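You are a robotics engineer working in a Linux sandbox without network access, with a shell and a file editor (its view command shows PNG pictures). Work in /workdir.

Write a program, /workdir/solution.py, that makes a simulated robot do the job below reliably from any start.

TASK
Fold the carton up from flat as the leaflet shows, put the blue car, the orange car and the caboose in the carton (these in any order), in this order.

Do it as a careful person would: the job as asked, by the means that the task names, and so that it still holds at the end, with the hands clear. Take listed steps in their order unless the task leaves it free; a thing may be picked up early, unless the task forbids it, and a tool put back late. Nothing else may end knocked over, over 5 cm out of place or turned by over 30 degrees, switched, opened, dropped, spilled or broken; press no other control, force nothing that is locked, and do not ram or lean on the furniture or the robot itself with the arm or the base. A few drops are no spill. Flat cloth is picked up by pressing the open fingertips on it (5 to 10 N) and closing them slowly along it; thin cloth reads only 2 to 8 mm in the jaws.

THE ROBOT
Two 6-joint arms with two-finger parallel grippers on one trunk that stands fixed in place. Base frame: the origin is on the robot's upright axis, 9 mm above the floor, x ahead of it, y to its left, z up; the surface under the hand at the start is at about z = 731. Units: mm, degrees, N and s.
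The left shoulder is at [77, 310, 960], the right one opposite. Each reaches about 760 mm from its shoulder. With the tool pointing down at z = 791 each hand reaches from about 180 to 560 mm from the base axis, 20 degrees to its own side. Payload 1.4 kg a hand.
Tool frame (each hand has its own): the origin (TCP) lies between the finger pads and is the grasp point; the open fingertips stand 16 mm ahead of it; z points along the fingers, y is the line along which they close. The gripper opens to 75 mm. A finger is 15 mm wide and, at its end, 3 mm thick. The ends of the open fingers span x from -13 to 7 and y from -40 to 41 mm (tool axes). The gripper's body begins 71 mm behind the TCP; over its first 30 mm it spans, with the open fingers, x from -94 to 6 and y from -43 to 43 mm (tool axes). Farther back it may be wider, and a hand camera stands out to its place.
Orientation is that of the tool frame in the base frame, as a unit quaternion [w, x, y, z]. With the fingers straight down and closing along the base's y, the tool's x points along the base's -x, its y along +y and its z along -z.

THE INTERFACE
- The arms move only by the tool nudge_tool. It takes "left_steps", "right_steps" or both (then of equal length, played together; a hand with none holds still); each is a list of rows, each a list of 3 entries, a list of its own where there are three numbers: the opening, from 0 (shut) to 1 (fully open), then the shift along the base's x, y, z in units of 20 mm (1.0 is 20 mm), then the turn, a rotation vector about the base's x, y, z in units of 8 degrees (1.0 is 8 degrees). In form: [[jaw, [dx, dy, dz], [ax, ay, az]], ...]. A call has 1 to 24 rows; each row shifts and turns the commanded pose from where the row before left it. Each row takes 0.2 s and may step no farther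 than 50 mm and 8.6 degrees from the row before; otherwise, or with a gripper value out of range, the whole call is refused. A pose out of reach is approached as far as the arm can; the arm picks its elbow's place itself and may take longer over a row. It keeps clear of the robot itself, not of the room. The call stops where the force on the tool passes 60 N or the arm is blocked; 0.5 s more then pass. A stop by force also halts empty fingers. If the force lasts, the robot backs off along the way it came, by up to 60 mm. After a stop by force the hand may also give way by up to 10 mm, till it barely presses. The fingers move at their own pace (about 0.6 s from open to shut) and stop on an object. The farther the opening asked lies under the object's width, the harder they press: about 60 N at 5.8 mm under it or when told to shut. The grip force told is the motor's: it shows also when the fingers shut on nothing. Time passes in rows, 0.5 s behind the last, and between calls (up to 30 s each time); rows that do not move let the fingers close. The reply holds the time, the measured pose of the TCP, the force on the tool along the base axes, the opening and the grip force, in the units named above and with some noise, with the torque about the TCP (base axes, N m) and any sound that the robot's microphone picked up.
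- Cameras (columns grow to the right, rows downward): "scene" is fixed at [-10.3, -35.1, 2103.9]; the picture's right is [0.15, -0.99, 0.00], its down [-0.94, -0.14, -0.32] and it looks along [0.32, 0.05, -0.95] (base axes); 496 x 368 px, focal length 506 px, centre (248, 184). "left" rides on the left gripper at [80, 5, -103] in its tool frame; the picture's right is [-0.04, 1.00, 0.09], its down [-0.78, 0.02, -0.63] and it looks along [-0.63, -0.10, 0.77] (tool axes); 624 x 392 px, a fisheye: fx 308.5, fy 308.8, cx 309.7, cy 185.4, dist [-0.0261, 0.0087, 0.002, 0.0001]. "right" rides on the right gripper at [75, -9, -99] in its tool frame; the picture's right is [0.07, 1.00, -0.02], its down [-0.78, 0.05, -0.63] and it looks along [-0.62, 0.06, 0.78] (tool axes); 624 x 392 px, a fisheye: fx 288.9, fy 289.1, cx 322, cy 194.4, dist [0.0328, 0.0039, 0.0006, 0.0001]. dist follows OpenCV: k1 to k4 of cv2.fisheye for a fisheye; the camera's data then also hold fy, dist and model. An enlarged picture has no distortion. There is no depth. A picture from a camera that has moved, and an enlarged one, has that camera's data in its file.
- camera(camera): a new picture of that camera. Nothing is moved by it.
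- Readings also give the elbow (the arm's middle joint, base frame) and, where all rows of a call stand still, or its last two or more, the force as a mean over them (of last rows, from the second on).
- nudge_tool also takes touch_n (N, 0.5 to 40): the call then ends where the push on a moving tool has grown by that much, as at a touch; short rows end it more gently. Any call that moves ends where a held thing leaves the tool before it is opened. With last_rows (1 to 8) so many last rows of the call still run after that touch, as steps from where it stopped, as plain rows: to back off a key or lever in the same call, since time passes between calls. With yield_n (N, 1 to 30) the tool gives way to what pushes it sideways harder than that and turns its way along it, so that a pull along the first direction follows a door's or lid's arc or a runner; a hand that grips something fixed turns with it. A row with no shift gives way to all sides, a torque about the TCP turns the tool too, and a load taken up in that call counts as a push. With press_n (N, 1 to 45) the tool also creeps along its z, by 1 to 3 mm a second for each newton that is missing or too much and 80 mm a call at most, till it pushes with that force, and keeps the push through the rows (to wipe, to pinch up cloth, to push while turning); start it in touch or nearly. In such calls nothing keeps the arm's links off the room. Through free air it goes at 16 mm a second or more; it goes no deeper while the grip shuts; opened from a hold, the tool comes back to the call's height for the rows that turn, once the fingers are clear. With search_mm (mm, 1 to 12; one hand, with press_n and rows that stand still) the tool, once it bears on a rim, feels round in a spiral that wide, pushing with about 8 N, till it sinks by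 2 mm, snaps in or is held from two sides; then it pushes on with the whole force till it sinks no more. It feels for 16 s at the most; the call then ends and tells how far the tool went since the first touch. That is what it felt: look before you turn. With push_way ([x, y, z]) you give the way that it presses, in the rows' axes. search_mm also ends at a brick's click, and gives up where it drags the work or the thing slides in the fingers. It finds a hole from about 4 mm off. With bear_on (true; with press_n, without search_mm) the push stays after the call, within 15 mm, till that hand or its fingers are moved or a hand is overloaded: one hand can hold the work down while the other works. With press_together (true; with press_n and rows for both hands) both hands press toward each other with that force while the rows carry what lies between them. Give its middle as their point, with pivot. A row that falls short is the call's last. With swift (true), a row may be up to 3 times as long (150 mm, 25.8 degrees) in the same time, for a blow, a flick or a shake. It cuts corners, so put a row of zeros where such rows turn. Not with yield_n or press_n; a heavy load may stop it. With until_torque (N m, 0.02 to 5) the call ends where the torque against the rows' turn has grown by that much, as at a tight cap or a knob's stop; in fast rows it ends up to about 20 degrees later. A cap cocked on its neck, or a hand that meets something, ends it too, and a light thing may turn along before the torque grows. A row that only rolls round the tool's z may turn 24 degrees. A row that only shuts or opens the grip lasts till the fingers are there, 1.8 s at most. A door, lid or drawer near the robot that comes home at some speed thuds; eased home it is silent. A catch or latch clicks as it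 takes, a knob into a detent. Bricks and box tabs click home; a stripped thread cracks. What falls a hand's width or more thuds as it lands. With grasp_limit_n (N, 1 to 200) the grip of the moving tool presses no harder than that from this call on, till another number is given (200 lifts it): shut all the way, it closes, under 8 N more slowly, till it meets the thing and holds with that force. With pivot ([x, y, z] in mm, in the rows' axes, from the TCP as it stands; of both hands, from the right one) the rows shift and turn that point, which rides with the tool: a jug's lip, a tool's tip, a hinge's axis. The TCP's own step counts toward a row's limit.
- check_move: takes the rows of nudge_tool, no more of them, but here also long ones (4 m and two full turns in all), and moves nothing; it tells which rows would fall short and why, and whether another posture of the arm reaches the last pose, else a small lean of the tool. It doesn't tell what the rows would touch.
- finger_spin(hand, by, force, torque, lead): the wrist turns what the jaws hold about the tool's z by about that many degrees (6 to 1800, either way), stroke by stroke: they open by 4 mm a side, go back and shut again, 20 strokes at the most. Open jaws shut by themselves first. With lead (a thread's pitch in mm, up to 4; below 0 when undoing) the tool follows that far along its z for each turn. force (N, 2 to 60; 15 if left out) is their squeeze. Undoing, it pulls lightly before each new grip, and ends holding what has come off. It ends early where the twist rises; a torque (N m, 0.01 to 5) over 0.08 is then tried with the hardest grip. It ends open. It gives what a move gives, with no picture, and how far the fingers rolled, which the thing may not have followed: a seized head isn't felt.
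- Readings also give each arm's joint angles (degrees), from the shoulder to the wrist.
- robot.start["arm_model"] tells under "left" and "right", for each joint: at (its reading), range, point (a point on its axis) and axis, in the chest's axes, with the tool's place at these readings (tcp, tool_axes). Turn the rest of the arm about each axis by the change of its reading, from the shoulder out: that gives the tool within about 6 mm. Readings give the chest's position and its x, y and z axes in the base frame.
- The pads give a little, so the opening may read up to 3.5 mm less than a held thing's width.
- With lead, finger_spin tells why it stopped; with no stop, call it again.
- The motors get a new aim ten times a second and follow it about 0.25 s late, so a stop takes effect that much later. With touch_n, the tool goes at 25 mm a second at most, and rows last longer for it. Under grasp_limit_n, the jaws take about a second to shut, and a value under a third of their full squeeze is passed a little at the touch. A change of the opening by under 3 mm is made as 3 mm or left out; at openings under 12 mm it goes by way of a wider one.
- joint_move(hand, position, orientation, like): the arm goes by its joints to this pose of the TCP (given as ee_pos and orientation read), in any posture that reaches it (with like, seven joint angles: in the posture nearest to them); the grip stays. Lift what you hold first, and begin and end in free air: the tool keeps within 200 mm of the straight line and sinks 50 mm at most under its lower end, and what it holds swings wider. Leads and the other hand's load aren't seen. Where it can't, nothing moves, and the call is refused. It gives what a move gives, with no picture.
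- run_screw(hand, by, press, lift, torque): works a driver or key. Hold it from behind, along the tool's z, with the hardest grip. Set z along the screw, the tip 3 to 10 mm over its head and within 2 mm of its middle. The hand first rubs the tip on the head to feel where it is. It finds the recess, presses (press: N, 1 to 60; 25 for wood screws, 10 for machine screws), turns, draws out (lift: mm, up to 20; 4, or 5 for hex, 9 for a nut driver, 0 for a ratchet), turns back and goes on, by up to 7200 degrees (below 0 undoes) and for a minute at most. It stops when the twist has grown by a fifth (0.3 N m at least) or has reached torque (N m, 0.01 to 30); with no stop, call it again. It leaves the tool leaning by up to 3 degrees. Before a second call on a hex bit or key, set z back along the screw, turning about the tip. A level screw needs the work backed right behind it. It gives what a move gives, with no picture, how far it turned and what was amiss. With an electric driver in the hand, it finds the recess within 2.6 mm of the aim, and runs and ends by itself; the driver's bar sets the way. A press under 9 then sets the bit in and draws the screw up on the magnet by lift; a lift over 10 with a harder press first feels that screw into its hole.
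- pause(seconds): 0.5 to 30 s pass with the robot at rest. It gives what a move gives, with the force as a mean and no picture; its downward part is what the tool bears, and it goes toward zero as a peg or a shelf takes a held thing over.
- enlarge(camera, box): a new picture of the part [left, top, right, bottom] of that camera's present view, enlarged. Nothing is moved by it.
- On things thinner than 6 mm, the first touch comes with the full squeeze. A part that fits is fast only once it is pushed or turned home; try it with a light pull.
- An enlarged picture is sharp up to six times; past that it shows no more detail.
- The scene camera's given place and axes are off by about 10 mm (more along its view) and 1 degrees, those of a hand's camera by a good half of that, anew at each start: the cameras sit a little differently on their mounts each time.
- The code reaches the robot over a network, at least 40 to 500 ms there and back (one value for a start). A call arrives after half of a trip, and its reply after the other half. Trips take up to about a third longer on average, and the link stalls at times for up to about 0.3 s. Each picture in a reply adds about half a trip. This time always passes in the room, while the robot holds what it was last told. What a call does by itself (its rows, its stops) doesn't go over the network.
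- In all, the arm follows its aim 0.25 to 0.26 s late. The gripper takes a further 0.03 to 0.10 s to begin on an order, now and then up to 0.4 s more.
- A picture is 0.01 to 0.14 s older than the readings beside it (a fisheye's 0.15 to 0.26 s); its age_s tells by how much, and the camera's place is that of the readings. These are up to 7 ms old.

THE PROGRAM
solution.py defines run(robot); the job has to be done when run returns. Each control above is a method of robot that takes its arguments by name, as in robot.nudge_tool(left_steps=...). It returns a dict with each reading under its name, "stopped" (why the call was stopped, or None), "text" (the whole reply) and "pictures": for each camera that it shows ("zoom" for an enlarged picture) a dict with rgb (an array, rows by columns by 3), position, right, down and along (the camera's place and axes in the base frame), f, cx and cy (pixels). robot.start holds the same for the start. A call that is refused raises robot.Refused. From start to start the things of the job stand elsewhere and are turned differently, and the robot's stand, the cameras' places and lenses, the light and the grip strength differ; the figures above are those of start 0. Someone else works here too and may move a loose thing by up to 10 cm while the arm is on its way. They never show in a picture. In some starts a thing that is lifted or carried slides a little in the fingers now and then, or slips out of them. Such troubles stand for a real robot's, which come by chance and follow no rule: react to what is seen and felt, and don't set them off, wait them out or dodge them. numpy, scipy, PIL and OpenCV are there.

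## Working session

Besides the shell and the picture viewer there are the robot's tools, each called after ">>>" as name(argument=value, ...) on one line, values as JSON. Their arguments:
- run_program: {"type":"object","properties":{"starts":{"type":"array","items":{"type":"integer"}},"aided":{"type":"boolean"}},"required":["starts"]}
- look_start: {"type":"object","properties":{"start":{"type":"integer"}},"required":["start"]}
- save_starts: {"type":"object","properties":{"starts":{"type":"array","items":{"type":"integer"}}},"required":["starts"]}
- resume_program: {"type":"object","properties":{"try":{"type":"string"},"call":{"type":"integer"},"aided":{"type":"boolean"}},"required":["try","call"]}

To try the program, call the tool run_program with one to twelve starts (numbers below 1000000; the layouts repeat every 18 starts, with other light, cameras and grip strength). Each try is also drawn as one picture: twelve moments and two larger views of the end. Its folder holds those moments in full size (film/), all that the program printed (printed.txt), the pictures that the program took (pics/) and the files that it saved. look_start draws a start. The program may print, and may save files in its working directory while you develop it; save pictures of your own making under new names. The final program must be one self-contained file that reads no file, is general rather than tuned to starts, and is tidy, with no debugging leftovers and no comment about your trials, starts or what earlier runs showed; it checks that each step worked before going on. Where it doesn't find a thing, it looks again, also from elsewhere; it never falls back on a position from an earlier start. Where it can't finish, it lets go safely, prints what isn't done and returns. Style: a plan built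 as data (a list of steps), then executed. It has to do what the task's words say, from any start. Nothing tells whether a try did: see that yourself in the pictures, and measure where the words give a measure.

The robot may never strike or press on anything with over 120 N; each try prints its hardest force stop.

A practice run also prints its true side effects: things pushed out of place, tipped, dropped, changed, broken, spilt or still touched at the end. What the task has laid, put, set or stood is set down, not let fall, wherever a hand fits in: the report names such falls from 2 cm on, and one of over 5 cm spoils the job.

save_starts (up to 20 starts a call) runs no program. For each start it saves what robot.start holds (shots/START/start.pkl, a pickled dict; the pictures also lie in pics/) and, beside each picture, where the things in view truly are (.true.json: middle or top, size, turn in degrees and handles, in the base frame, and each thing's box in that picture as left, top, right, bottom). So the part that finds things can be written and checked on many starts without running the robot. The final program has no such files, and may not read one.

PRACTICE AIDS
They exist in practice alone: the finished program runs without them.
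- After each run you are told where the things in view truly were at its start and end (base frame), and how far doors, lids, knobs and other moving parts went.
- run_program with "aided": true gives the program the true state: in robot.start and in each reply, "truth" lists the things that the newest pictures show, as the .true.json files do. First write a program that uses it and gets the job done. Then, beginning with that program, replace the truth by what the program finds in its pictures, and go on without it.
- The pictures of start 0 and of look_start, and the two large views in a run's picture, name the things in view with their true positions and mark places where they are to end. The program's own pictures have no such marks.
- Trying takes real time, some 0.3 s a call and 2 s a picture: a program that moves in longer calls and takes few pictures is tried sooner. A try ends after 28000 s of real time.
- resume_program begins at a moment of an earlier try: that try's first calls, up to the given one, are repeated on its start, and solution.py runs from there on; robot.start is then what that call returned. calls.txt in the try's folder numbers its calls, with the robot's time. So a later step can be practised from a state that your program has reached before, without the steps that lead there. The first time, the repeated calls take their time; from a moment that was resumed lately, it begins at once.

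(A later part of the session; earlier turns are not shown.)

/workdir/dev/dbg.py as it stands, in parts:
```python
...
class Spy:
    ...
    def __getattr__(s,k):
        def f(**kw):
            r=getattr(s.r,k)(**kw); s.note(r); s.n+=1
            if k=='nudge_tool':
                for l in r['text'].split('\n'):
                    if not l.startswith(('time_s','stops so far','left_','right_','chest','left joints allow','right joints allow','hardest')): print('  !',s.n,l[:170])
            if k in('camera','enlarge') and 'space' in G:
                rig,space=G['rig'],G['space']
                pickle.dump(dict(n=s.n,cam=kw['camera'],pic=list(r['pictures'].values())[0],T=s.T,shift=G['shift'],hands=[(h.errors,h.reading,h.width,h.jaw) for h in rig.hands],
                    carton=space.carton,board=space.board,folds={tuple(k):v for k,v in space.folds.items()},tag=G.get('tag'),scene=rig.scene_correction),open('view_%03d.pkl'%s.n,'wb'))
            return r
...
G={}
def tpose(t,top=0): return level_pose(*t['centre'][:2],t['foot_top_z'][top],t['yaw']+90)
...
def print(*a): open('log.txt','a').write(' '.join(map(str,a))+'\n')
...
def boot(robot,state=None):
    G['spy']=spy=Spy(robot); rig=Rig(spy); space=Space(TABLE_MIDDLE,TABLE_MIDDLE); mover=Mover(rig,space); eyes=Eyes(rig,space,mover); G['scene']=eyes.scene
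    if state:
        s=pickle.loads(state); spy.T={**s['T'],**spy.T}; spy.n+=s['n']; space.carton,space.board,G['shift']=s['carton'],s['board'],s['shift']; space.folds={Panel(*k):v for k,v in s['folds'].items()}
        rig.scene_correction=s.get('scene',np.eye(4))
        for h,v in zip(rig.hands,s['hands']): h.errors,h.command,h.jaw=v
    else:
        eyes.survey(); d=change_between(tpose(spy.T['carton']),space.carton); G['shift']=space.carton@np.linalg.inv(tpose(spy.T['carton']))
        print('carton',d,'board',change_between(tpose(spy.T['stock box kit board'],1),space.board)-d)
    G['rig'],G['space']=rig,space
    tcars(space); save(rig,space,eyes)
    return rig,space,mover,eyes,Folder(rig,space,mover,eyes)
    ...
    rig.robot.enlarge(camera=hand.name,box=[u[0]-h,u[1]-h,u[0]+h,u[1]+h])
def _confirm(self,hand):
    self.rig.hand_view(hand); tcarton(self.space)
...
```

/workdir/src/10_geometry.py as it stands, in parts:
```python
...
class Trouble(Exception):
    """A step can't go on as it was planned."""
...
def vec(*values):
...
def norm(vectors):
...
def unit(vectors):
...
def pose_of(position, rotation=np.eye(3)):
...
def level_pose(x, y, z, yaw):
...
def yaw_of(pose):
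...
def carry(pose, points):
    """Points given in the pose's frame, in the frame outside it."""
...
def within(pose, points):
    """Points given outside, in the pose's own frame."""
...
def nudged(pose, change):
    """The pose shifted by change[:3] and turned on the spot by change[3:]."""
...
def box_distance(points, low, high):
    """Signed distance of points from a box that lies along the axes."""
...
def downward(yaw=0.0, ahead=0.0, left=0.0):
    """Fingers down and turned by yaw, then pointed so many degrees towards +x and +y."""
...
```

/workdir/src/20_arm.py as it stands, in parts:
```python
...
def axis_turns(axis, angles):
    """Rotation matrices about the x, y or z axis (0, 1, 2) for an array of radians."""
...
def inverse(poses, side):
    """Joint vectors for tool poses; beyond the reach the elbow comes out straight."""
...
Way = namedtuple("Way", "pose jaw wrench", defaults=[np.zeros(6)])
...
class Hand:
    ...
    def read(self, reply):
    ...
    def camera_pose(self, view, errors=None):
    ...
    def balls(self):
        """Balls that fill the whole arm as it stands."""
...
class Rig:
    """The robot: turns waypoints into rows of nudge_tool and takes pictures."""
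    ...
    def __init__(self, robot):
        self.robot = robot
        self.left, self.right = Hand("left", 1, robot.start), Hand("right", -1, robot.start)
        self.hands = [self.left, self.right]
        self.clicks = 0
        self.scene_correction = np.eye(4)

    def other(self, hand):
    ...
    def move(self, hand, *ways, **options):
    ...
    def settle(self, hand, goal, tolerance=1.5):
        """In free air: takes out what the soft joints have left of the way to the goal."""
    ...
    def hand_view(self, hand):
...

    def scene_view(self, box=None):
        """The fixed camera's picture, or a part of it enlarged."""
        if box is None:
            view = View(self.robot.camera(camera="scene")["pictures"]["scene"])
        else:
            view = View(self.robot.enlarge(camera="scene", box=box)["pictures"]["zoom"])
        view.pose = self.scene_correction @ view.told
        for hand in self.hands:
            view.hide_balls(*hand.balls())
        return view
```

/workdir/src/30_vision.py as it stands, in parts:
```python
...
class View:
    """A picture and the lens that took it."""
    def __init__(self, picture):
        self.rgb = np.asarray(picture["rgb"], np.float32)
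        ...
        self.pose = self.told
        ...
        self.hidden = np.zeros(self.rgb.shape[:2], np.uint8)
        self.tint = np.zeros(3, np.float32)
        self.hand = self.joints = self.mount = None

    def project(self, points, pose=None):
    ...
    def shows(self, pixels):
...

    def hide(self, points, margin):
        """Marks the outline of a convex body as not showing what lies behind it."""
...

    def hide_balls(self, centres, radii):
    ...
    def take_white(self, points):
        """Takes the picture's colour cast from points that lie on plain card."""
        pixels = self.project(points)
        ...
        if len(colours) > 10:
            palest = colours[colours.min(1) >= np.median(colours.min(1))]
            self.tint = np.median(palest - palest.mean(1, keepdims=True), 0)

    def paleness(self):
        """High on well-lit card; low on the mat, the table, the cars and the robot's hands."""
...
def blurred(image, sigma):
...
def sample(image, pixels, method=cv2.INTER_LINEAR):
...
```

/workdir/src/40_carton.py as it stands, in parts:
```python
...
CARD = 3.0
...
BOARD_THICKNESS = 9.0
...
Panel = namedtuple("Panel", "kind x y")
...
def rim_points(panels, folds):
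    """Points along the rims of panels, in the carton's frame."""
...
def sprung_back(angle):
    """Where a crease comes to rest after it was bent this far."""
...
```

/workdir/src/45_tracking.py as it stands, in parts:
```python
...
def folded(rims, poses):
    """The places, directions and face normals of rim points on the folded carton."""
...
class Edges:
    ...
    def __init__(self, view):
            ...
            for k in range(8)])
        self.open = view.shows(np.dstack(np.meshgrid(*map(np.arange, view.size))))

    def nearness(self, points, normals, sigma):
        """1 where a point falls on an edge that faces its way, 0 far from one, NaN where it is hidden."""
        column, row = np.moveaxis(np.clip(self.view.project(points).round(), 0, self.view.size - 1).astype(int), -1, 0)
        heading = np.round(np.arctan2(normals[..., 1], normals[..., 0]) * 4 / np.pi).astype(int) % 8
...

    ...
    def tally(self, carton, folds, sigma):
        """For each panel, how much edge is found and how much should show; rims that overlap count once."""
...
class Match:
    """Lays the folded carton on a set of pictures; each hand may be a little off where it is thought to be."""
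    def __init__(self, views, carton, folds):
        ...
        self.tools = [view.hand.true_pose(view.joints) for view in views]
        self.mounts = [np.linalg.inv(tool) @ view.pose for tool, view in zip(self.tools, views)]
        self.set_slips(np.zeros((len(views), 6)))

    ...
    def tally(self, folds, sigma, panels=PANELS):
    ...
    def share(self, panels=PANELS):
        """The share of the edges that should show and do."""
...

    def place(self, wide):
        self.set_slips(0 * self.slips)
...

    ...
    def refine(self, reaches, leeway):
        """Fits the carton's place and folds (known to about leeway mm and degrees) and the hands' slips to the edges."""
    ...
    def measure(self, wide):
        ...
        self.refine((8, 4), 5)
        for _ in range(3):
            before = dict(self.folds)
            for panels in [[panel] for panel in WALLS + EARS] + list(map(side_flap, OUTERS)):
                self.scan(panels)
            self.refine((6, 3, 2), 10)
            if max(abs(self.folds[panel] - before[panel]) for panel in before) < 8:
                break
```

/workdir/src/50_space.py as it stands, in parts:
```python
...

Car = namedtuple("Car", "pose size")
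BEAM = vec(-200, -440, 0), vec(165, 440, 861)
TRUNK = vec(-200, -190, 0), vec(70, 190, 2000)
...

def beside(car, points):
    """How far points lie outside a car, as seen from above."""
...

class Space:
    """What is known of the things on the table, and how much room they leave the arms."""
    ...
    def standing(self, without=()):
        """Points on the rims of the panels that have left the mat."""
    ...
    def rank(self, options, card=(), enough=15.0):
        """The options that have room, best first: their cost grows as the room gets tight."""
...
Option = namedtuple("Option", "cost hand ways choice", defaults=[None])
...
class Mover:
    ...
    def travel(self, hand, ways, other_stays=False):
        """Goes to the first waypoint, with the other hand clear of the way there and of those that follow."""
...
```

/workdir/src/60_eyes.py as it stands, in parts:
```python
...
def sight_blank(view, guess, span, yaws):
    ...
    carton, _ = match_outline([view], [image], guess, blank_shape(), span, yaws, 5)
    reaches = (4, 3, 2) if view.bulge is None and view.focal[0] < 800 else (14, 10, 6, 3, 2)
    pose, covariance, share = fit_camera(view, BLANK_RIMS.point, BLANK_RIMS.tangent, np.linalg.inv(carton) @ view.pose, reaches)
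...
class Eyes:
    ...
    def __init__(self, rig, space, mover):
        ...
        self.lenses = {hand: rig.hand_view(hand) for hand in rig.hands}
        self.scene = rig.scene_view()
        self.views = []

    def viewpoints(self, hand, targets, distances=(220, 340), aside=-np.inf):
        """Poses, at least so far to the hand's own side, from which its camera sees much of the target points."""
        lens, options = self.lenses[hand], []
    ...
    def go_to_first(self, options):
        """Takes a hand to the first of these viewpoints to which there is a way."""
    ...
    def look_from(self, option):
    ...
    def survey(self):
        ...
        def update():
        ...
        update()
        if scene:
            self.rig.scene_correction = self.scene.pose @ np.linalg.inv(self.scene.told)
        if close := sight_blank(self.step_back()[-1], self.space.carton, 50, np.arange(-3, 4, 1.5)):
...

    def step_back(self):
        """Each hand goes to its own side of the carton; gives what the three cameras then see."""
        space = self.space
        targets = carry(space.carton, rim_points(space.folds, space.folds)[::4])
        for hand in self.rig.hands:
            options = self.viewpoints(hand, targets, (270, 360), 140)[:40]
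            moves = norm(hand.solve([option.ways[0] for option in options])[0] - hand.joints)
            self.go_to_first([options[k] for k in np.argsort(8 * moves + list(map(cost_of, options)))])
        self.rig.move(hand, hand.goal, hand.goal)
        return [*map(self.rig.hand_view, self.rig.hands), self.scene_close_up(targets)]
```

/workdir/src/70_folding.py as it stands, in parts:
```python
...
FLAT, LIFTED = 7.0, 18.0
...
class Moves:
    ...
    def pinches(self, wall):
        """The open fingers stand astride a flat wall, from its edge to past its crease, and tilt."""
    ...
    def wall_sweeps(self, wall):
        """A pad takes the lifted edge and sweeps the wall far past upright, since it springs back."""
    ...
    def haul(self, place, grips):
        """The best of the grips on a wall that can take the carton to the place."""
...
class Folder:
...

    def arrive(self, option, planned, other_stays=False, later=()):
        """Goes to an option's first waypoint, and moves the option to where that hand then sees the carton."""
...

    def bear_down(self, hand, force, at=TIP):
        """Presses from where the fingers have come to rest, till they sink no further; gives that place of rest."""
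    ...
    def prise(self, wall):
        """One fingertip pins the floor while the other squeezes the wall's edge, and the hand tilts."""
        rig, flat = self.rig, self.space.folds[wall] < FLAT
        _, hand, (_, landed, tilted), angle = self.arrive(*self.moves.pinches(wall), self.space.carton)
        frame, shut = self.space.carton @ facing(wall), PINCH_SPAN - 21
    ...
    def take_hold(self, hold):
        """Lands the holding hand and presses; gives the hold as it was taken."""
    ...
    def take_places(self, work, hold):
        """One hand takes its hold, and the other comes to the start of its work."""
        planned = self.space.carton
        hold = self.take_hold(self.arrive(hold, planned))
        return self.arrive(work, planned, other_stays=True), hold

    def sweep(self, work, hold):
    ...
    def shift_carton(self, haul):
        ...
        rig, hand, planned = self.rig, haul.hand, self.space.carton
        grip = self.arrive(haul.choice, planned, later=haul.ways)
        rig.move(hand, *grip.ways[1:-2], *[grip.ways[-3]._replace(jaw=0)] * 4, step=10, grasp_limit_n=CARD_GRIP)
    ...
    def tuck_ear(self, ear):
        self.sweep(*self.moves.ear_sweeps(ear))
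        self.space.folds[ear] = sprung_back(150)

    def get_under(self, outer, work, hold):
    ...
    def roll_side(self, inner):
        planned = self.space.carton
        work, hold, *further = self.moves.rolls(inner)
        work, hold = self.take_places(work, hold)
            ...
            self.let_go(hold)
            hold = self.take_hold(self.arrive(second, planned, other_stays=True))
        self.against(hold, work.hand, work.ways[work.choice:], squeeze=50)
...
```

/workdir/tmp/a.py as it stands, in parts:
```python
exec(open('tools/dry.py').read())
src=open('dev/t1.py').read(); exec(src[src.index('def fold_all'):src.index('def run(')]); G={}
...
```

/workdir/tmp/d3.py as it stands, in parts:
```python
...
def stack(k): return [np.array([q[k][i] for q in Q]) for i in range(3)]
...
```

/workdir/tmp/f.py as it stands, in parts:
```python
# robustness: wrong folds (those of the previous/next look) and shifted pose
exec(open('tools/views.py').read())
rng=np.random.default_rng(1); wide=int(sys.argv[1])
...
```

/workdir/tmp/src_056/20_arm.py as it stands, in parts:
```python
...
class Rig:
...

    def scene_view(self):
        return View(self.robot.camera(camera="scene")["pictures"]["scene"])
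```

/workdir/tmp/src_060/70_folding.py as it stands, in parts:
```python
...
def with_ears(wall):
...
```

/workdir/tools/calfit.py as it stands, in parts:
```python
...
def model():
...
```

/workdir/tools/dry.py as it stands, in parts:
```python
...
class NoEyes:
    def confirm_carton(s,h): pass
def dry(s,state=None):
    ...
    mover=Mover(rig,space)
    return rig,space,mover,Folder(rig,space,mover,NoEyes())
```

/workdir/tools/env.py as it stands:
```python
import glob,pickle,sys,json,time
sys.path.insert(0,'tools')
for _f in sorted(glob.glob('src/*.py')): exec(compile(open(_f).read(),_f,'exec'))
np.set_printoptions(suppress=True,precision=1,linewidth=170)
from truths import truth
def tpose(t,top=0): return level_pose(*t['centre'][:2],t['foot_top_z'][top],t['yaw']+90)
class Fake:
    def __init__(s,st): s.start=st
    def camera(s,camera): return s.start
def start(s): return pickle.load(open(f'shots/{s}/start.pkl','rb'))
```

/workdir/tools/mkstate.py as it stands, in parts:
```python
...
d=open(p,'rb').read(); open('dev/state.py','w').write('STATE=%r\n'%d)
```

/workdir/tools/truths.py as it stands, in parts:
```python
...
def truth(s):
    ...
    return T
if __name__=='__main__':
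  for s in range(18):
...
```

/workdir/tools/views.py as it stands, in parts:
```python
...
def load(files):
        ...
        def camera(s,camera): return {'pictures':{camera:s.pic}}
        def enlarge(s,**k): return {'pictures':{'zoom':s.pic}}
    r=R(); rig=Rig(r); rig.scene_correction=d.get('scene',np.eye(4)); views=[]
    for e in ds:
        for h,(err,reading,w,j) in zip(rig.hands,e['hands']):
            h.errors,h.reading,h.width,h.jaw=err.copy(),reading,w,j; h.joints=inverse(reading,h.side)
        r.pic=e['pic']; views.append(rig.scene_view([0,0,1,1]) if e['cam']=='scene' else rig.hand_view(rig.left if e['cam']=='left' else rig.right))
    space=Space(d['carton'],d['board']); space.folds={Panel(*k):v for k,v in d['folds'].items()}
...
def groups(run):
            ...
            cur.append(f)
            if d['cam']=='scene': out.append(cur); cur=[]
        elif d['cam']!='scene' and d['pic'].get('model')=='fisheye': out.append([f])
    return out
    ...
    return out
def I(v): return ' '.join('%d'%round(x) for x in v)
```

```bash
cd /workdir && python3 - <<'EOF'
p='src/45_tracking.py'; s=open(p).read()
s=s.replace("np.linalg.inv(tool) @ view.pose for tool","np.linalg.inv(tool) @ view.hand.camera_pose(view) for tool")
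s=s.replace('''    def place(self, wide):''','''    def evidence(self):
        found, due = self.tally(self.folds, 2)
        return found - due / 2

    def place(self, wide):''')
open(p,'w').write(s)
p='src/60_eyes.py'; s=open(p).read()
i=s.index("        if scene:\n")
s=s[:i]+'''
    def step_back(self):
        """Each hand goes to its own side of the carton; gives what their cameras then see."""
        space, depths = self.space, []
        targets = carry(space.carton, rim_points(space.folds, space.folds)[::4])
        for hand in self.rig.hands:
            options = self.viewpoints(hand, targets, (250, 350), 120)[:120]
            poses = np.array([option.ways[0].pose for option in options])
            depth = within(space.carton, (poses @ self.lenses[hand].mount)[:, :3, 3])[:, 0]
            costs = 8 * norm(inverse(poses, hand.side) - hand.joints) + list(map(cost_of, options))
            order = np.argsort(costs - sum(np.minimum(abs(depth - other), 120) / 8 for other in depths))
            self.go_to_first([options[k] for k in order])
            depths.append(depth[order[0]])
        self.rig.move(hand, *[hand.goal] * 3)
        return list(map(self.rig.hand_view, self.rig.hands))

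    def inspect(self):
        """Finds where the carton lies and how far each crease is folded."""
        space, views = self.space, []
        for enough in (0.82, 0.7, 0.55):
            views = views[-2:] + self.step_back()
            matches = []
            for wide, folds in product((False, True), (space.folds, self.folds_seen)):
                matches.append(Match(views, space.carton, folds))
                matches[-1].measure(wide)
                match = max(matches, key=Match.evidence)
                if match.share() > (0.89 if len(matches) == 1 else 0.75):
                    break
            if match.share() > enough:
                space.carton, space.folds, self.folds_seen, self.views = match.carton, match.folds, dict(match.folds), views
                return match
        raise Trouble("the carton can't be made out")

    def apparent_carton(self, hand, held):
        """Where the carton lies for this hand, now that it is close: that takes out the errors of this posture."""
        match = Match([self.rig.hand_view(hand)], self.space.carton, self.space.folds)
        match.refine((12, 8, 4, 2), 2)
        self.in_doubt = match.share() < 0.5 and not held and not self.in_doubt
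        if self.in_doubt:
            raise Trouble("the carton isn't where it was")
        DBG2(match, hand)
        if match.share() < 0.65:
            return self.space.carton
        return hand.pose @ np.linalg.inv(nudged(hand.pose, match.slips[0])) @ match.carton

'''
s=s.replace('''        self.views = []
''','''        self.views = []
        self.folds_seen = dict(space.folds)
        self.in_doubt = False
''')
open(p,'w').write(s)
p='src/20_arm.py'; s=open(p).read()
i=s.index("    def scene_view")
s=s[:i]+'''    def scene_view(self):
        view = View(self.robot.camera(camera="scene")["pictures"]["scene"])
        for hand in self.hands:
            view.hide_balls(*hand.balls())
        return view


'''
s=s.replace("        self.scene_correction = np.eye(4)\n","")
open(p,'w').write(s)
p='src/60_eyes.py'; s=open(p).read(); s=s.replace("view.bulge is None and view.focal[0] < 800","view.bulge is None"); open(p,'w').write(s)
p='src/70_folding.py'; s=open(p).read()
i=s.index("    def arrive("); j=s.index("    def bear_down")
s=s[:i]+'''    def arrive(self, option, held=False, later=()):
        """Goes to an option's first waypoint, and moves the option to where that hand then sees the carton."""
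        hand = option.hand
        self.mover.travel(hand, [*option.ways, *later], other_stays=held)
        self.rig.move(hand, *option.ways[:1] * 4)
        correction = self.eyes.apparent_carton(hand, held) @ np.linalg.inv(self.space.carton)
        ways = [w._replace(pose=correction @ w.pose) for w in option.ways]
        self.rig.settle(hand, ways[0])
        return option._replace(ways=ways)

'''+s[j:]
s=s.replace("self.arrive(*self.moves.pinches(wall), self.space.carton)","self.arrive(*self.moves.pinches(wall))")
s=s.replace('''        planned = self.space.carton
        hold = self.take_hold(self.arrive(hold, planned))
        return self.arrive(work, planned, other_stays=True), hold''','''        hold = self.take_hold(self.arrive(hold))
        return self.arrive(work, held=True), hold''')
s=s.replace("self.arrive(haul.choice, planned, later=haul.ways)","self.arrive(haul.choice, later=haul.ways)")
s=s.replace("        planned = self.space.carton\n        work, hold, *further","        work, hold, *further").replace("self.arrive(second, planned, other_stays=True)","self.arrive(second, held=True)")
s=s.replace('''        for _ in range(3):
            if self.space.folds[wall] >= LIFTED:
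                self.sweep(*self.moves.wall_sweeps(wall))
                self.space.folds[wall] = sprung_back(140)
                return
            self.prise(wall)
''','''        if self.space.folds[wall] < LIFTED:
            return self.prise(wall)
        self.sweep(*self.moves.wall_sweeps(wall))
        self.space.folds.update(zip(with_ears(wall), (sprung_back(145), -5, -5)))
''')
s=s.replace("        self.space.folds[ear] = sprung_back(150)\n","        self.space.folds.update({ear: sprung_back(158), Panel(\"wall\", ear.x, 0): 62})\n")
open(p,'w').write(s)
p='dev/dbg.py'; s=open(p).read()
s=s.replace(",scene=rig.scene_correction","").replace("        rig.scene_correction=s.get('scene',np.eye(4))\n","        eyes.folds_seen=dict(space.folds)\n")
s=s[:s.index('def _confirm')]+'''def I(v): return ' '.join('%d'%round(x) for x in v)
def ttrue():
    p=G['shift']@tpose(G['spy'].T['carton']); p[2,3]=G['space'].carton[2,3]; return p
def DBG2(m,hand):
    tip=hand.pose[:3,3]; print(G['spy'].n,'hover %s sh%.2f'%(hand.name[0],m.share()),within(m.carton,tip+m.slips[0][:3])-within(G['space'].carton,tip),m.slips[0][3:])
'''
open(p,'w').write(s)
p='tools/views.py'; s=open(p).read()
s=s.replace("    for e in ds:\n","    for e in ds:\n        if e['cam']=='scene' and len(ds)==3: continue\n").replace("rig.scene_view([0,0,1,1])","rig.scene_view()")
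s=s.replace("            if d['cam']=='scene': out.append(cur); cur=[]\n","            if d['cam']==('scene' if run.split('/')[1]<'061' else 'right'): out.append(cur); cur=[]\n")
open(p,'w').write(s)
p='tools/dry.py'; s=open(p).read()
s=s.replace("    def confirm_carton(s,h): pass","    def __init__(s,space): s.space=space\n    def apparent_carton(s,h,held): return s.space.carton").replace("NoEyes())","NoEyes(space))")
open(p,'w').write(s)
EOF
cat > dev/t2.py <<'EOF'
def run(robot):
    rig,space,mover,eyes,f=boot(robot,globals().get("STATE"))
    for n,hand in(('caboose',rig.left),('blue car',rig.right)):
        car=space.cars[n]; print(G['spy'].T[n])
        for d in(vec(0,1,.45),vec(1,0,.5)):
            opts=[]
            for sg,yaw,ahead,left,dist in product((1,-1),range(-120,121,20),(-30,-15,0,15,30,45),(-40,-20,0,20,40),(220,280)):
                pose=pose_of(np.zeros(3),downward(yaw,ahead,left)); lens=eyes.lenses[hand]
                pose[:3,3]=carry(car.pose,dist*unit(d*(sg,sg,1)))-(pose@lens.mount)[:3,3]
                u=lens.project(car.pose[None,:3,3],pose@lens.mount)
                if pose[2,3]>800 and lens.shows(u)[0]: opts.append(Option(norm(u[0]-(310,90))/10,hand,[Way(pose,75)]))
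            opts=space.rank(opts,space.standing(),30)
            if not opts: continue
            v=eyes.look_from(opts[0]); u=v.project(car.pose[:3,3]); h=100 if d[1] else 60; u=np.clip(u,h,v.size-h)
            rig.robot.enlarge(camera=hand.name,box=[u[0]-h,u[1]-h,u[0]+h,u[1]+h])
EOF
python3 tools/mkstate.py runs/058_start8/state_438.pkl; ./build.sh dev/dbg.py dev/state.py dev/t2.py
```

```text
(no output)
```

>>> resume_program(try="058_start8", call=438, aided=true)

```text
start 8: the program ran to its end; ended at 783 s after 23 calls; force stops 0; side effects: none; picture: runs/061_start8/film.png
truly, at the start (base frame, mm): carton middle [468.0, 16.0, 741.0], turned -111.0 degrees; blue car middle [434.0, -283.0, 764.0], turned -21.0 degrees; carton inside top [472.0, 15.0, 743.0], turned -111.0 degrees; orange car middle [401.0, -400.0, 762.0], turned -61.0 degrees; caboose middle [490.0, 347.0, 766.0], turned -65.0 degrees; carton right inner wall middle [392.0, -178.0, 741.0], turned to 0.0 degrees (shut 90.0, open 0.0); carton front wall middle [364.0, 57.0, 741.0], turned to -0.0 degrees (shut 90.0, open 0.0); carton right wall top middle [404.0, -147.0, 741.0], turned to 0.0 degrees (shut 90.0, open 0.0); orange car first wheelset middle [373.0, -348.0, 747.0], turned to -0.0 degrees (shut 0.0, open 360.0); carton left front ear middle [418.0, 191.0, 741.0], turned to 0.0 degrees (shut 90.0, open 0.0); carton right outer wall middle [416.0, -116.0, 741.0], turned to -0.0 degrees (shut 90.0, open 0.0); carton right front ear middle [312.0, -78.0, 741.0], turned to 0.0 degrees (shut 90.0, open 0.0); carton right back ear middle [518.0, -159.0, 741.0], turned to -0.0 degrees (shut 90.0, open 0.0); stock box kit board middle [464.0, 19.0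, 735.0], turned -102.0 degrees; carton left outer wall middle [520.0, 148.0, 741.0], turned to -0.0 degrees (shut 90.0, open 0.0); carton left wall top middle [532.0, 179.0, 741.0], turned to 0.0 degrees (shut 90.0, open 0.0)
truly, at the end (base frame, mm): carton middle [421.0, 46.0, 741.0], turned -91.0 degrees; blue car middle [433.0, -283.0, 764.0], turned -21.0 degrees; orange car middle [401.0, -400.0, 762.0], turned -61.0 degrees; caboose middle [489.0, 347.0, 766.0], turned -65.0 degrees; caboose first wheelset middle [468.0, 392.0, 746.0], turned to 0.7 degrees (shut 0.0, open 360.0); orange car first wheelset middle [373.0, -348.0, 747.0], turned to -0.0 degrees (shut 0.0, open 360.0); carton right wall top middle [418.0, -61.0, 803.0], turned to 81.7 degrees (shut 90.0, open 0.0); carton right outer wall middle [418.0, -65.0, 772.0], turned to 89.6 degrees (shut 90.0, open 0.0); carton right inner wall middle [418.0, -58.0, 773.0], turned to 97.6 degrees (shut 90.0, open 0.0); carton left wall top middle [423.0, 154.0, 803.0], turned to 80.1 degrees (shut 90.0, open 0.0); carton left outer wall middle [423.0, 157.0, 772.0], turned to 89.6 degrees (shut 90.0, open 0.0); carton left back ear middle [468.0, 153.0, 771.0], turned to 89.7 degrees (shut 90.0, open 0.0); carton left inner wall middle [423.0, 150.0, 774.0], turned to 99.2 degrees (shut 90.0, open 0.0); carton front wall middle [339.0, 48.0, 772.0], turned to 89.4 degrees (shut 90.0, open 0.0); stock box kit board middle [464.0, 19.0, 735.0], turned -102.0 degrees; carton back wall middle [502.0, 44.0, 772.0], turned to 89.9 degrees (shut 90.0, open 0.0)
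truly, parts that move: carton right inner wall turns from 90 (shut) to 0 (open) degrees: 0 at the start, 0 to 99.5 on the way, 97.6 at the end; carton front wall turns from 90 (shut) to 0 (open) degrees: -0 at the start, -0 to 144.4 on the way, 89.4 at the end; carton right wall top turns from 90 (shut) to 0 (open) degrees: 0 at the start, 0 to 99.9 on the way, 81.7 at the end; orange car first wheelset turns from 0 (shut) to 360 (open) degrees: -0 at the start, -0 to -0 on the way, -0 at the end; carton left front ear turns from 90 (shut) to 0 (open) degrees: 0 at the start, -19.5 to 150.7 on the way, 89.7 at the end; carton right outer wall turns from 90 (shut) to 0 (open) degrees: -0 at the start, -0 to 90.4 on the way, 89.6 at the end; carton right front ear turns from 90 (shut) to 0 (open) degrees: 0 at the start, -19.5 to 144.3 on the way, 89.7 at the end; carton right back ear turns from 90 (shut) to 0 (open) degrees: -0 at the start, -10.9 to 146.2 on the way, 89.7 at the end
```

```bash
cd /workdir && cat runs/061*/log.txt; python3 tools/mont.py tmp/m.png 2 0.8 runs/061*/pics/*zoom.png && echo ok
```

```text
{'name': 'caboose', 'centre': [489.0, 347.0, 766.0], 'size': [137.0, 36.0, 47.0], 'yaw': -65.0, 'tilt': 0, 'foot_top_z': [743.0, 790.0]}
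{'name': 'blue car', 'centre': [433.0, -283.0, 764.0], 'size': [152.0, 36.0, 44.0], 'yaw': -21.0, 'tilt': 0, 'foot_top_z': [743.0, 786.0]}
ok
```

View /workdir/tmp/m.png

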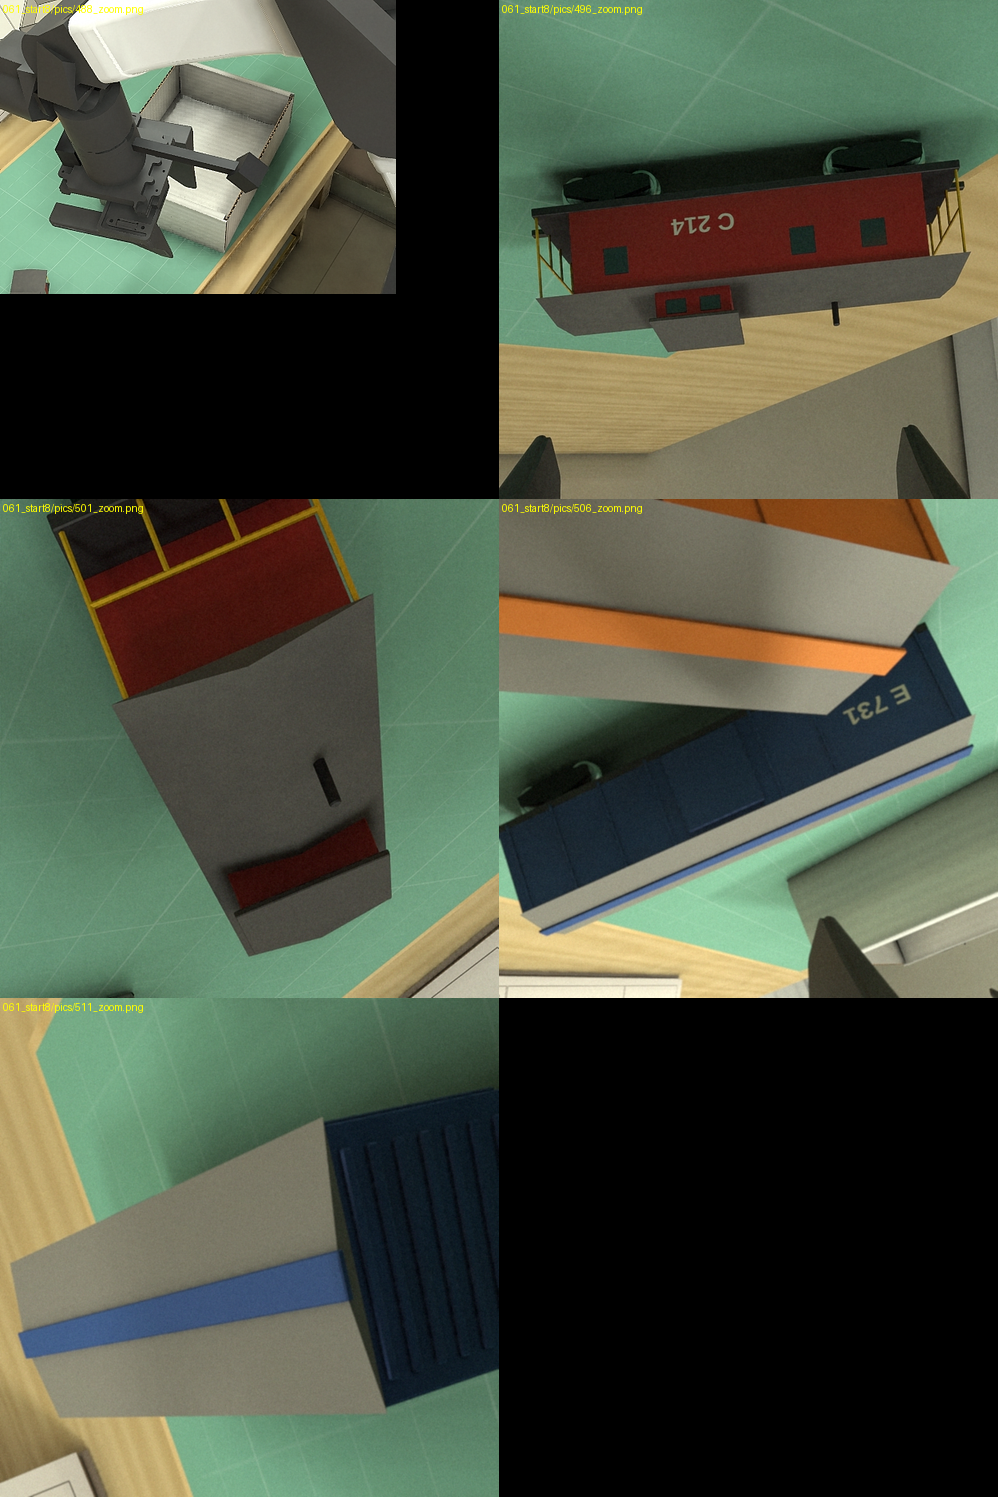

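```bash
cd /workdir && python3 - <<'EOF'
exec(open('tools/env.py').read())
for s in list(range(18))+[18,21,24,39,40]:
    T=truth(s); b=tpose(T['stock box kit board'],1)
    print(s,' | '.join('%s %s y%d t%d z%d %s'%(n[:2],within(b,vec(*T[n]['centre']))[:2].round(),(T[n]['yaw']-yaw_of(b)+90)%180-90,T[n]['tilt'],T[n]['foot_top_z'][0]-b[2,3],'x'.join('%d'%v for v in T[n]['size'])) for n in('blue car','orange car','caboose') if n in T))
print([n for n in T if 'carton' not in n and 'wheel' not in n])
EOF
```

```text
0 bl [ 105. -356.] y37 t0 z2 152x36x44 | or [ -51. -394.] y33 t5 z-8 152x36x46 | ca [ 23. 359.] y89 t0 z3 147x39x51
1 bl [ -89. -293.] y57 t0 z2 152x36x44 | or [  44. -401.] y-68 t5 z-8 152x36x46 | ca [ 72. 346.] y-9 t0 z3 141x37x49
2 bl [   3. -270.] y17 t0 z3 152x36x44 | or [ 110. -372.] y-14 t0 z3 152x36x46 | ca [ 12. 332.] y-72 t0 z3 142x38x49
3 bl [  63. -256.] y13 t0 z2 152x36x44 | or [  54. -445.] y-21 t89 z-10 152x36x46 | ca [ 59. 297.] y-22 t0 z2 131x35x45
4 bl [   9. -290.] y41 t0 z3 152x36x44 | or [ -80. -381.] y-20 t0 z3 152x36x46 | ca [109. 292.] y-2 t0 z3 134x36x47
5 bl [ -76. -352.] y84 t0 z2 152x36x44 | or [  78. -404.] y-28 t5 z-8 152x36x46 | ca [ 47. 330.] y62 t0 z2 131x35x45
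6 bl [ 111. -258.] y19 t0 z3 152x36x44 | or [  44. -400.] y-40 t5 z-8 152x36x46 | ca [-48. 339.] y-88 t0 z3 128x34x44
7 bl [ 103. -284.] y41 t0 z2 152x36x44 | or [ -34. -330.] y81 t0 z2 152x36x46 | ca [127. 311.] y27 t0 z2 132x35x46
8 bl [  33. -302.] y-9 t0 z3 152x36x44 | or [  25. -423.] y-49 t5 z-8 152x36x46 | ca [-43. 326.] y-53 t0 z3 137x36x47
9 bl [  54. -287.] y5 t0 z3 152x36x44 | or [ -24. -384.] y9 t0 z3 152x36x46 | ca [ 87. 376.] y-13 t0 z3 126x33x44
10 bl [  12. -283.] y-19 t0 z2 152x36x44 | or [  12. -358.] y-19 t0 z2 152x36x46 | ca [107. 324.] y-67 t0 z3 143x38x50
11 bl [  15. -302.] y-7 t0 z2 152x36x44 | or [  72. -379.] y19 t0 z2 152x36x46 | ca [-78. 289.] y6 t0 z2 144x38x50
12 bl [  18. -297.] y-34 t0 z3 152x36x44 | or [  -4. -407.] y-48 t5 z-8 152x36x46 | ca [ 33. 338.] y59 t0 z3 141x37x49
13 bl [  23. -279.] y-4 t0 z3 152x36x44 | or [ -19. -358.] y-9 t0 z3 152x36x46 | ca [113. 272.] y-31 t0 z3 142x38x49
14 bl [  43. -279.] y-9 t0 z2 152x36x44 | or [ -12. -366.] y-33 t0 z2 152x36x46 | ca [-66. 268.] y77 t0 z2 141x37x49
15 bl [  14. -297.] y-11 t0 z2 152x36x44 | or [  59. -372.] y6 t0 z2 152x36x46 | ca [ 94. 260.] y-75 t0 z2 144x38x50
16 bl [  76. -258.] y47 t0 z3 152x36x44 | or [ -21. -383.] y-85 t5 z-8 152x36x46 | ca [ 50. 296.] y-37 t0 z3 132x35x46
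17 bl [  24. -297.] y-4 t0 z2 152x36x44 | or [  19. -355.] y-8 t0 z2 152x36x46 | ca [-27. 277.] y46 t0 z2 131x35x45
18 bl [ 105. -356.] y37 t0 z2 152x36x44 | or [ -51. -394.] y33 t5 z-8 152x36x46 | ca [ 23. 359.] y89 t0 z3 147x39x51
21 bl [  63. -256.] y13 t0 z2 152x36x44 | or [  51. -442.] y-17 t89 z-10 152x36x46 | ca [ 58. 298.] y-22 t0 z2 131x35x45
24 bl [ 111. -258.] y19 t0 z3 152x36x44 | or [  44. -400.] y-40 t5 z-8 152x36x46 | ca [-48. 339.] y-88 t0 z3 128x34x44
39 bl [  63. -256.] y13 t0 z2 152x36x44 | or [  53. -447.] y-23 t89 z-10 152x36x46 | ca [ 59. 297.] y-22 t0 z2 131x35x45
40 bl [   8. -289.] y41 t0 z3 152x36x44 | or [ -80. -381.] y-20 t0 z3 152x36x46 | ca [109. 292.] y-2 t0 z3 134x36x47
['blue car', 'orange car', 'caboose', 'stock box kit board']
```

```bash
cd /workdir && cat > tmp/g.py <<'EOF'
exec(open('tools/views.py').read())
import collections
rows=collections.defaultdict(list)
def stats(v,T,shift,carton,tag):
    plain=carry(carton,vec(*product(range(-70,71,10),range(-90,91,10),[CARD]))); v.take_white(plain)
    L=np.log(blurred(v.rgb,.7)+6)-v.tint; u=v.project(plain); ok=v.shows(u)
    if ok.sum()<50: return
    w=np.percentile(sample(L,u)[ok].mean(1),75)
    def add(k,P):
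        u=v.project(P); ok=v.shows(u)
        if ok.all(): c=np.median(sample(L,u),0); rows[k].append((c[0]-c[1],c[2]-c[1],c.mean()-w))
    for n in('blue car','orange car','caboose'):
        if n not in T or T[n]['tilt']>1: continue
        p=shift@level_pose(*T[n]['centre'][:2],T[n]['foot_top_z'][0]-2.5,T[n]['yaw']); e=unit(within(p,v.pose[:3,3]))
        if norm(within(p,v.pose[:3,3]))>450 : continue
        if e[2]>.6: add(n+' roof',carry(p,vec(*product((-45,-30,30,45),(-10,10),[39 if n[0]=='c' else 45]))))
        if abs(e[1])>.45: add(n+' side',carry(p,vec(*product((-35,-10,10,35),[17*np.sign(e[1])],(20,26)))))
    b=shift@tpose(T['stock box kit board'],1)
    add('table',carry(b,vec(*product([180],(300,330,360),[-9]))));add('table',carry(b,vec(*product([-175],(-100,0,100),[-9]))))
    add('mat',carry(b,vec(*product([-135],(250,300,360),[0]))))
for s in range(36):
    rig=Rig(Fake(start(s))); T=truth(s)
    for h in rig.hands:
        v=rig.hand_view(h); g=sight_blank(v,tpose(T['carton']),50,np.arange(-6,7,3))
        if g: v.pose=tpose(T['carton'])@g.pose; stats(v,T,np.eye(4),tpose(T['carton']),s)
for run in('058_start8','058_start2','057_start10','056_start15','055_start0'):
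    t=[]
    for g in groups('runs/'+run):
        rig,space,views,true,tf,d=load(g)
        for v in views:
            stats(v,d['T'],d['shift'],true,run)
            if v.hand.name=='left': t.append(v.tint)
    print(run,np.std(t,0)*100)
np.set_printoptions(precision=2)
for k,v in sorted(rows.items()): print(k,len(v),*np.percentile(v,(2,15,50,85,98),0).T)
EOF
OMP_NUM_THREADS=1 python3 tmp/g.py
```

```text
058_start8 [0.4 0.3 0.7]
058_start2 [0.5 0.2 0.5]
057_start10 [0.2 0.1 0.2]
056_start15 [0.4 0.1 0.5]
055_start0 [0.1 0.  0.1]
blue car roof 22 [0.01 0.02 0.03 0.04 0.18] [-0.13 -0.09 -0.06 -0.04 -0.03] [-0.91 -0.78 -0.66 -0.51 -0.39]
blue car side 8 [-0.49 -0.43 -0.42 -0.32 -0.26] [0.39 0.45 0.51 0.52 0.54] [-1.34 -1.25 -1.19 -1.12 -1.06]
caboose roof 22 [0.01 0.01 0.02 0.04 0.08] [-0.03 -0.02 -0.01  0.    0.01] [-0.94 -0.91 -0.86 -0.73 -0.71]
caboose side 20 [0.68 0.77 0.84 0.92 0.96] [-0.4  -0.27 -0.15 -0.1  -0.02] [-1.55 -1.46 -1.33 -1.26 -1.11]
mat 58 [-0.37 -0.36 -0.33 -0.21  0.03] [-0.16 -0.14 -0.1  -0.07 -0.05] [-0.91 -0.45 -0.38 -0.28 -0.2 ]
orange car roof 15 [0.   0.02 0.03 0.04 0.27] [-0.47 -0.1  -0.09 -0.05 -0.02] [-0.84 -0.74 -0.7  -0.61 -0.58]
orange car side 6 [0.45 0.47 0.53 0.6  0.6 ] [-1.12 -1.09 -0.98 -0.87 -0.79] [-1.53 -1.41 -1.25 -1.15 -1.08]
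table 151 [0.   0.07 0.12 0.23 0.93] [-0.62 -0.53 -0.35 -0.16 -0.04] [-1.2  -0.74 -0.43 -0.24 -0.12]
```

```bash
cd /workdir && cat > src/47_cars.py <<'EOF'
# ---------------------------------------------------------------- the cars

# The overall size, the lengths of roof and body, the height of the eaves, and the width of the walkway on the roof.
Model = namedtuple("Model", "size roof body eaves walkway")
MODELS = {
    "blue car": Model(vec(152, 36, 46), 143, 143, 43, 6),
    "orange car": Model(vec(152, 36, 48), 143, 143, 45, 6),
    "caboose": Model(vec(137, 36, 50), 131, 108, 38, 0),
}
UNDERFRAME = 11.0
# A level box round a car, x along its length; roll is 0 on its wheels and 90 or -90 on its side.
Car = namedtuple("Car", "pose size roll", defaults=[0])


def beside(car, points):
    """How far points lie outside a car, as seen from above."""
    return box_distance(within(car.pose, points)[..., :2], -car.size[:2] / 2, car.size[:2] / 2)


def ramp(values, none, full):
    return np.clip((values - none) / (full - none), 0, 1)


def car_paints(view, name):
    """How well each pixel suits the car's own colour, and how well its grey roof: from -1 to 1."""
    red, green, blue = np.moveaxis(np.log(blurred(view.rgb, 0.8) + 6) - view.tint - view.white, -1, 0)
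    redder, bluer = red - green, blue - green
    colour = {
        "blue car": ramp(bluer, 0.15, 0.3) * ramp(redder, -0.05, -0.2),
        "orange car": ramp(redder, 0.28, 0.4) * ramp(bluer, -0.6, -0.78),
        "caboose": ramp(redder, 0.4, 0.6) * ramp(redder + bluer, 0.1, 0.3)}[name]
    neutral = ramp(np.hypot(redder - 0.02, bluer + 0.05), 0.17, 0.09)
    grey = neutral * ramp(green, -0.3, -0.5) * ramp(green, -2.1, -1.7)
    foreign = (1 - colour) * (1 - neutral)
    return np.array([colour - 0.7 * foreign - 0.2 * neutral, 0.8 * grey - foreign - 0.2]) * view.open()


def car_skin(model):
    """Points on a car's roof, sides and ends, their normals times their weights, and which of them are grey."""
    half, skin = model.size[1] / 2 - 0.7, []
    heights, across = np.linspace(UNDERFRAME + 2.5, model.eaves - 2.5, 5), np.linspace(2.5 - half, half - 2.5, 7)
    for x, y in product(np.linspace(3 - model.roof / 2, model.roof / 2 - 3, 20), across):
        walkway = abs(y) < model.walkway / 2
        skin.append((x, y, model.eaves + (half - abs(y)) / 6, 0, 0, 3 if walkway else 1, not walkway))
    for sign, z in product((1, -1), heights):
        skin += [(x, sign * half, z, 0, sign, 0, 0) for x in np.linspace(3 - model.body / 2, model.body / 2 - 3, 20)]
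        skin += [(sign * model.body / 2, y, z, sign, 0, 0, 0) for y in across]
    skin = np.array(skin, float)
    return skin[:, :3] - model.size * Z / 2, skin[:, 3:6], skin[:, 6].astype(int)


class CarSearch:
    """Looks for one car in a set of pictures. A guess is x, y and the foot's height on the board, yaw, roll and scale."""

    def __init__(self, name, views, board):
        self.model, self.views, self.board = MODELS[name], views, board
        self.paints = [car_paints(view, name) for view in views]
        self.skin = car_skin(self.model)

    def boxes(self, guesses):
        sizes = np.where(guesses[:, 4:5] == 0, self.model.size, self.model.size[[0, 2, 1]]) * guesses[:, 5:]
        return self.board @ pose_of(guesses[:, :3] + sizes * Z / 2, axis_turns(2, np.radians(guesses[:, 3]))), sizes

    def scores(self, guesses, thin=1):
        """For each guess, the evidence from the coloured faces and that from the roof."""
        points, normals, grey = (values[::thin] for values in self.skin)
        poses = self.boxes(guesses)[0]
        turns = (poses[:, :3, :3] @ axis_turns(0, np.radians(guesses[:, 4]))).transpose(0, 2, 1)
        scales = guesses[:, None, 5:]
        points, normals, total = scales * points @ turns + poses[:, None, :3, 3], scales**2 * normals @ turns, 0
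        for view, paints in zip(self.views, self.paints):
            sight = view.pose[:3, 3] - points
            weights = np.maximum((sight * normals).sum(-1), 0) * view.focal[0] / (sight**2).sum(-1)
            total += weights * paints[(grey, *view.cells(points))]
        return total[:, grey == 0].sum(1), total[:, grey == 1].sum(1)

    def best_near(self, guess, *steps, thin=1):
        guesses = guess + vec(*product(*steps))
        guesses = np.clip(guesses, (-1e4, -1e4, -BOARD_THICKNESS, -1e4, -90, 0.9), (1e4, 1e4, CARD, 1e4, 90, 1.1))
        colour, roof = self.scores(guesses, thin)
        total = colour + roof
        return total.max(), guesses[total.argmax()]

    def hot_spots(self):
        """The places on and around the board over which the pictures show most of the car's colour."""
        places = np.stack(np.meshgrid(np.arange(-230, 291, 5), np.arange(-560, 561, 5), [30]), -1)[:, :, 0]
        heat = sum(np.maximum(paints[0], 0)[view.cells(carry(self.board, places))] for view, paints in zip(self.views, self.paints))
        heat = blurred(heat, 4)
        least = max(heat.max() / 4, 0.02)
        for _ in range(4):
            if heat.max() > least:
                spot = places.reshape(-1, 3)[heat.argmax()]
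                heat[norm(places - spot) < 80] = 0
                yield spot[:2]

    def find(self):
        coarse, fine, found = range(-48, 49, 8), vec(0, -1, 1, -2, 2), []
        for spot, roll in product(self.hot_spots(), (0, 90, -90)):
            _, guess = self.best_near(vec(*spot, -3, 0, roll, 1), coarse, coarse, [0], range(0, 180, 10), [0], [0], thin=4)
            for step in (3, 1.5, 0.8):
                score, guess = self.best_near(guess, step * fine, step * fine, step * fine[:3], step * fine, [0],
                                              [0] if self.model.walkway else step * fine[:3] / 60)
            found.append((score - 8 * (roll != 0), guess))
        for score, guess in sorted(found, key=first_of, reverse=True):
            (colour,), _ = self.scores(guess[None])
            self.last = score, colour
            if score > 30 and colour > 6:
                (pose,), (size,) = self.boxes(guess[None])
                return Car(pose, size, guess[4])
        return None


EOF
python3 - <<'EOF'
p='src/50_space.py'; s=open(p).read()
s=s.replace('Car = namedtuple("Car", "pose size")\n','')
i=s.index('def beside'); j=s.index('class Space'); s=s[:i]+s[j:]; open(p,'w').write(s)
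p='src/30_vision.py'; s=open(p).read()
s=s.replace("        self.tint = np.zeros(3, np.float32)\n","        self.tint, self.white = np.zeros(3, np.float32), 5.2\n")
s=s.replace('''            self.tint = np.median(palest - palest.mean(1, keepdims=True), 0)
''','''            self.tint = np.median(palest - palest.mean(1, keepdims=True), 0)
            self.white = np.median(palest)
''').replace("Takes the picture's colour cast from","Takes the picture's colour cast and brightness from")
s=s.replace('''    def hide(self, points, margin):''','''    def open(self):
        return self.shows(np.dstack(np.meshgrid(*map(np.arange, self.size))))

    def cells(self, points):
        """The rows and columns in which points appear; those outside come to lie on the hidden border."""
        column, row = np.moveaxis(np.clip(self.project(points).round(), 0, self.size - 1).astype(int), -1, 0)
        return row, column

    def hide(self, points, margin):''')
open(p,'w').write(s)
p='src/45_tracking.py'; s=open(p).read()
s=s.replace("view.shows(np.dstack(np.meshgrid(*map(np.arange, view.size))))","view.open()")
s=s.replace("column, row = np.moveaxis(np.clip(self.view.project(points).round(), 0, self.view.size - 1).astype(int), -1, 0)","row, column = self.view.cells(points)")
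open(p,'w').write(s)
EOF
cat > tmp/h.py <<'EOF'
exec(open('tools/views.py').read())
def report(n,views,board,T,shift):
    cs=CarSearch(n,views,board); c=cs.find(); t=T[n]; tp=shift@level_pose(*t['centre'],t['yaw']); vis=sum(v.shows(v.project(carry(tp,vec((-50,0,20),(0,0,20),(50,0,20))))).sum() for v in views)
    if c is None: return '%s none v%d %s'%(n[:2],vis,I(getattr(cs,'last',())))
    e=within(tp,c.pose[:3,3]); return '%s [%s] y%d r%d L%+d v%d (%s)'%(n[:2],I(e),(yaw_of(c.pose)-yaw_of(tp)+90)%180-90,c.roll,c.size[0]-t['size'][0],vis,I(cs.last))
if __name__=='__main__':
 for run in sys.argv[1:]:
  for g in [g for g in groups('runs/'+run) if len(g)>1][::2]:
    rig,space,views,true,tf,d=load(g); t=time.time(); Match(views,true,tf)
    print(d['n'],' | '.join(report(n,views,space.board,d['T'],d['shift']) for n in MODELS),'%.0fs'%(time.time()-t),flush=True)
EOF
OMP_NUM_THREADS=1 python3 tmp/h.py 058_start8 057_start10 058_start2
```

```text
104 bl [6 -4 -6] y0 r0 L+0 v3 (56 49) | or [12 2 0] y0 r0 L+0 v6 (56 55) | ca none v1  3s
177 bl [10 -13 -9] y0 r0 L+0 v3 (40 40) | or [7 3 4] y1 r0 L+0 v3 (39 37) | ca [-6 0 -1] y0 r0 L+8 v2 (62 17) 5s
223 bl [5 0 -4] y0 r0 L+0 v4 (83 64) | or none v3 -1 7 | ca none v1  2s
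267 bl [5 -5 -6] y-2 r0 L+0 v1 (45 34) | or [13 3 -2] y0 r0 L+0 v3 (46 40) | ca [-5 0 -1] y0 r0 L-8 v2 (65 41) 5s
317 bl [5 -1 -3] y-1 r0 L+0 v5 (92 62) | or [14 2 -6] y0 r0 L+0 v3 (60 50) | ca [-1 2 -5] y0 r0 L-3 v6 (103 42) 4s
393 bl [4 0 -2] y0 r0 L+0 v6 (141 64) | or none v0 -3 5 | ca [-4 -1 -2] y0 r0 L-8 v4 (64 41) 4s
85 bl [-1 1 -4] y0 r0 L+0 v4 (82 46) | or [3 1 -1] y0 r0 L+0 v3 (44 37) | ca [1 0 -3] y0 r0 L-6 v3 (101 72) 4s
140 bl [-1 0 -2] y0 r0 L+0 v3 (92 55) | or [5 1 -3] y0 r0 L+0 v3 (55 54) | ca [16 -12 -7] y-1 r0 L-9 v3 (38 38) 6s
184 bl [-2 -1 -2] y0 r0 L+0 v6 (108 65) | or none v6 -37 -1 | ca [10 -11 -8] y0 r0 L-9 v3 (37 33) 5s
217 bl [-4 1 -2] y0 r0 L+0 v3 (103 68) | or [13 -4 -9] y0 r0 L+0 v3 (55 46) | ca [9 -8 -8] y1 r0 L-16 v4 (49 45) 6s
244 bl [-3 1 -4] y0 r0 L+0 v5 (101 60) | or [-2 -2 -6] y-1 r0 L+0 v3 (41 37) | ca [7 -6 -7] y0 r0 L-11 v4 (73 58) 6s
291 bl [-2 -1 -2] y0 r0 L+0 v6 (138 71) | or [5 0 -8] y0 r0 L+0 v6 (48 52) | ca none v3 1 -4 4s
344 bl [-6 1 -5] y0 r0 L+0 v4 (119 75) | or [9 -2 -8] y0 r0 L+0 v3 (48 42) | ca [3 -2 -1] y-3 r0 L-12 v4 (39 25) 6s
176 bl none v1 -11 -3 | or none v0 -17 -9 | ca [3 4 0] y0 r0 L-6 v2 (77 16) 5s
251 bl [-28 4 -1] y0 r0 L+0 v2 (76 51) | or [-26 -13 1] y0 r0 L+0 v2 (30 25) | ca [2 4 1] y0 r0 L-1 v4 (75 9) 4s
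295 bl [-22 -15 -6] y0 r0 L+0 v4 (136 66) | or [-33 -10 -5] y2 r0 L+0 v4 (34 29) | ca none v0  3s
```

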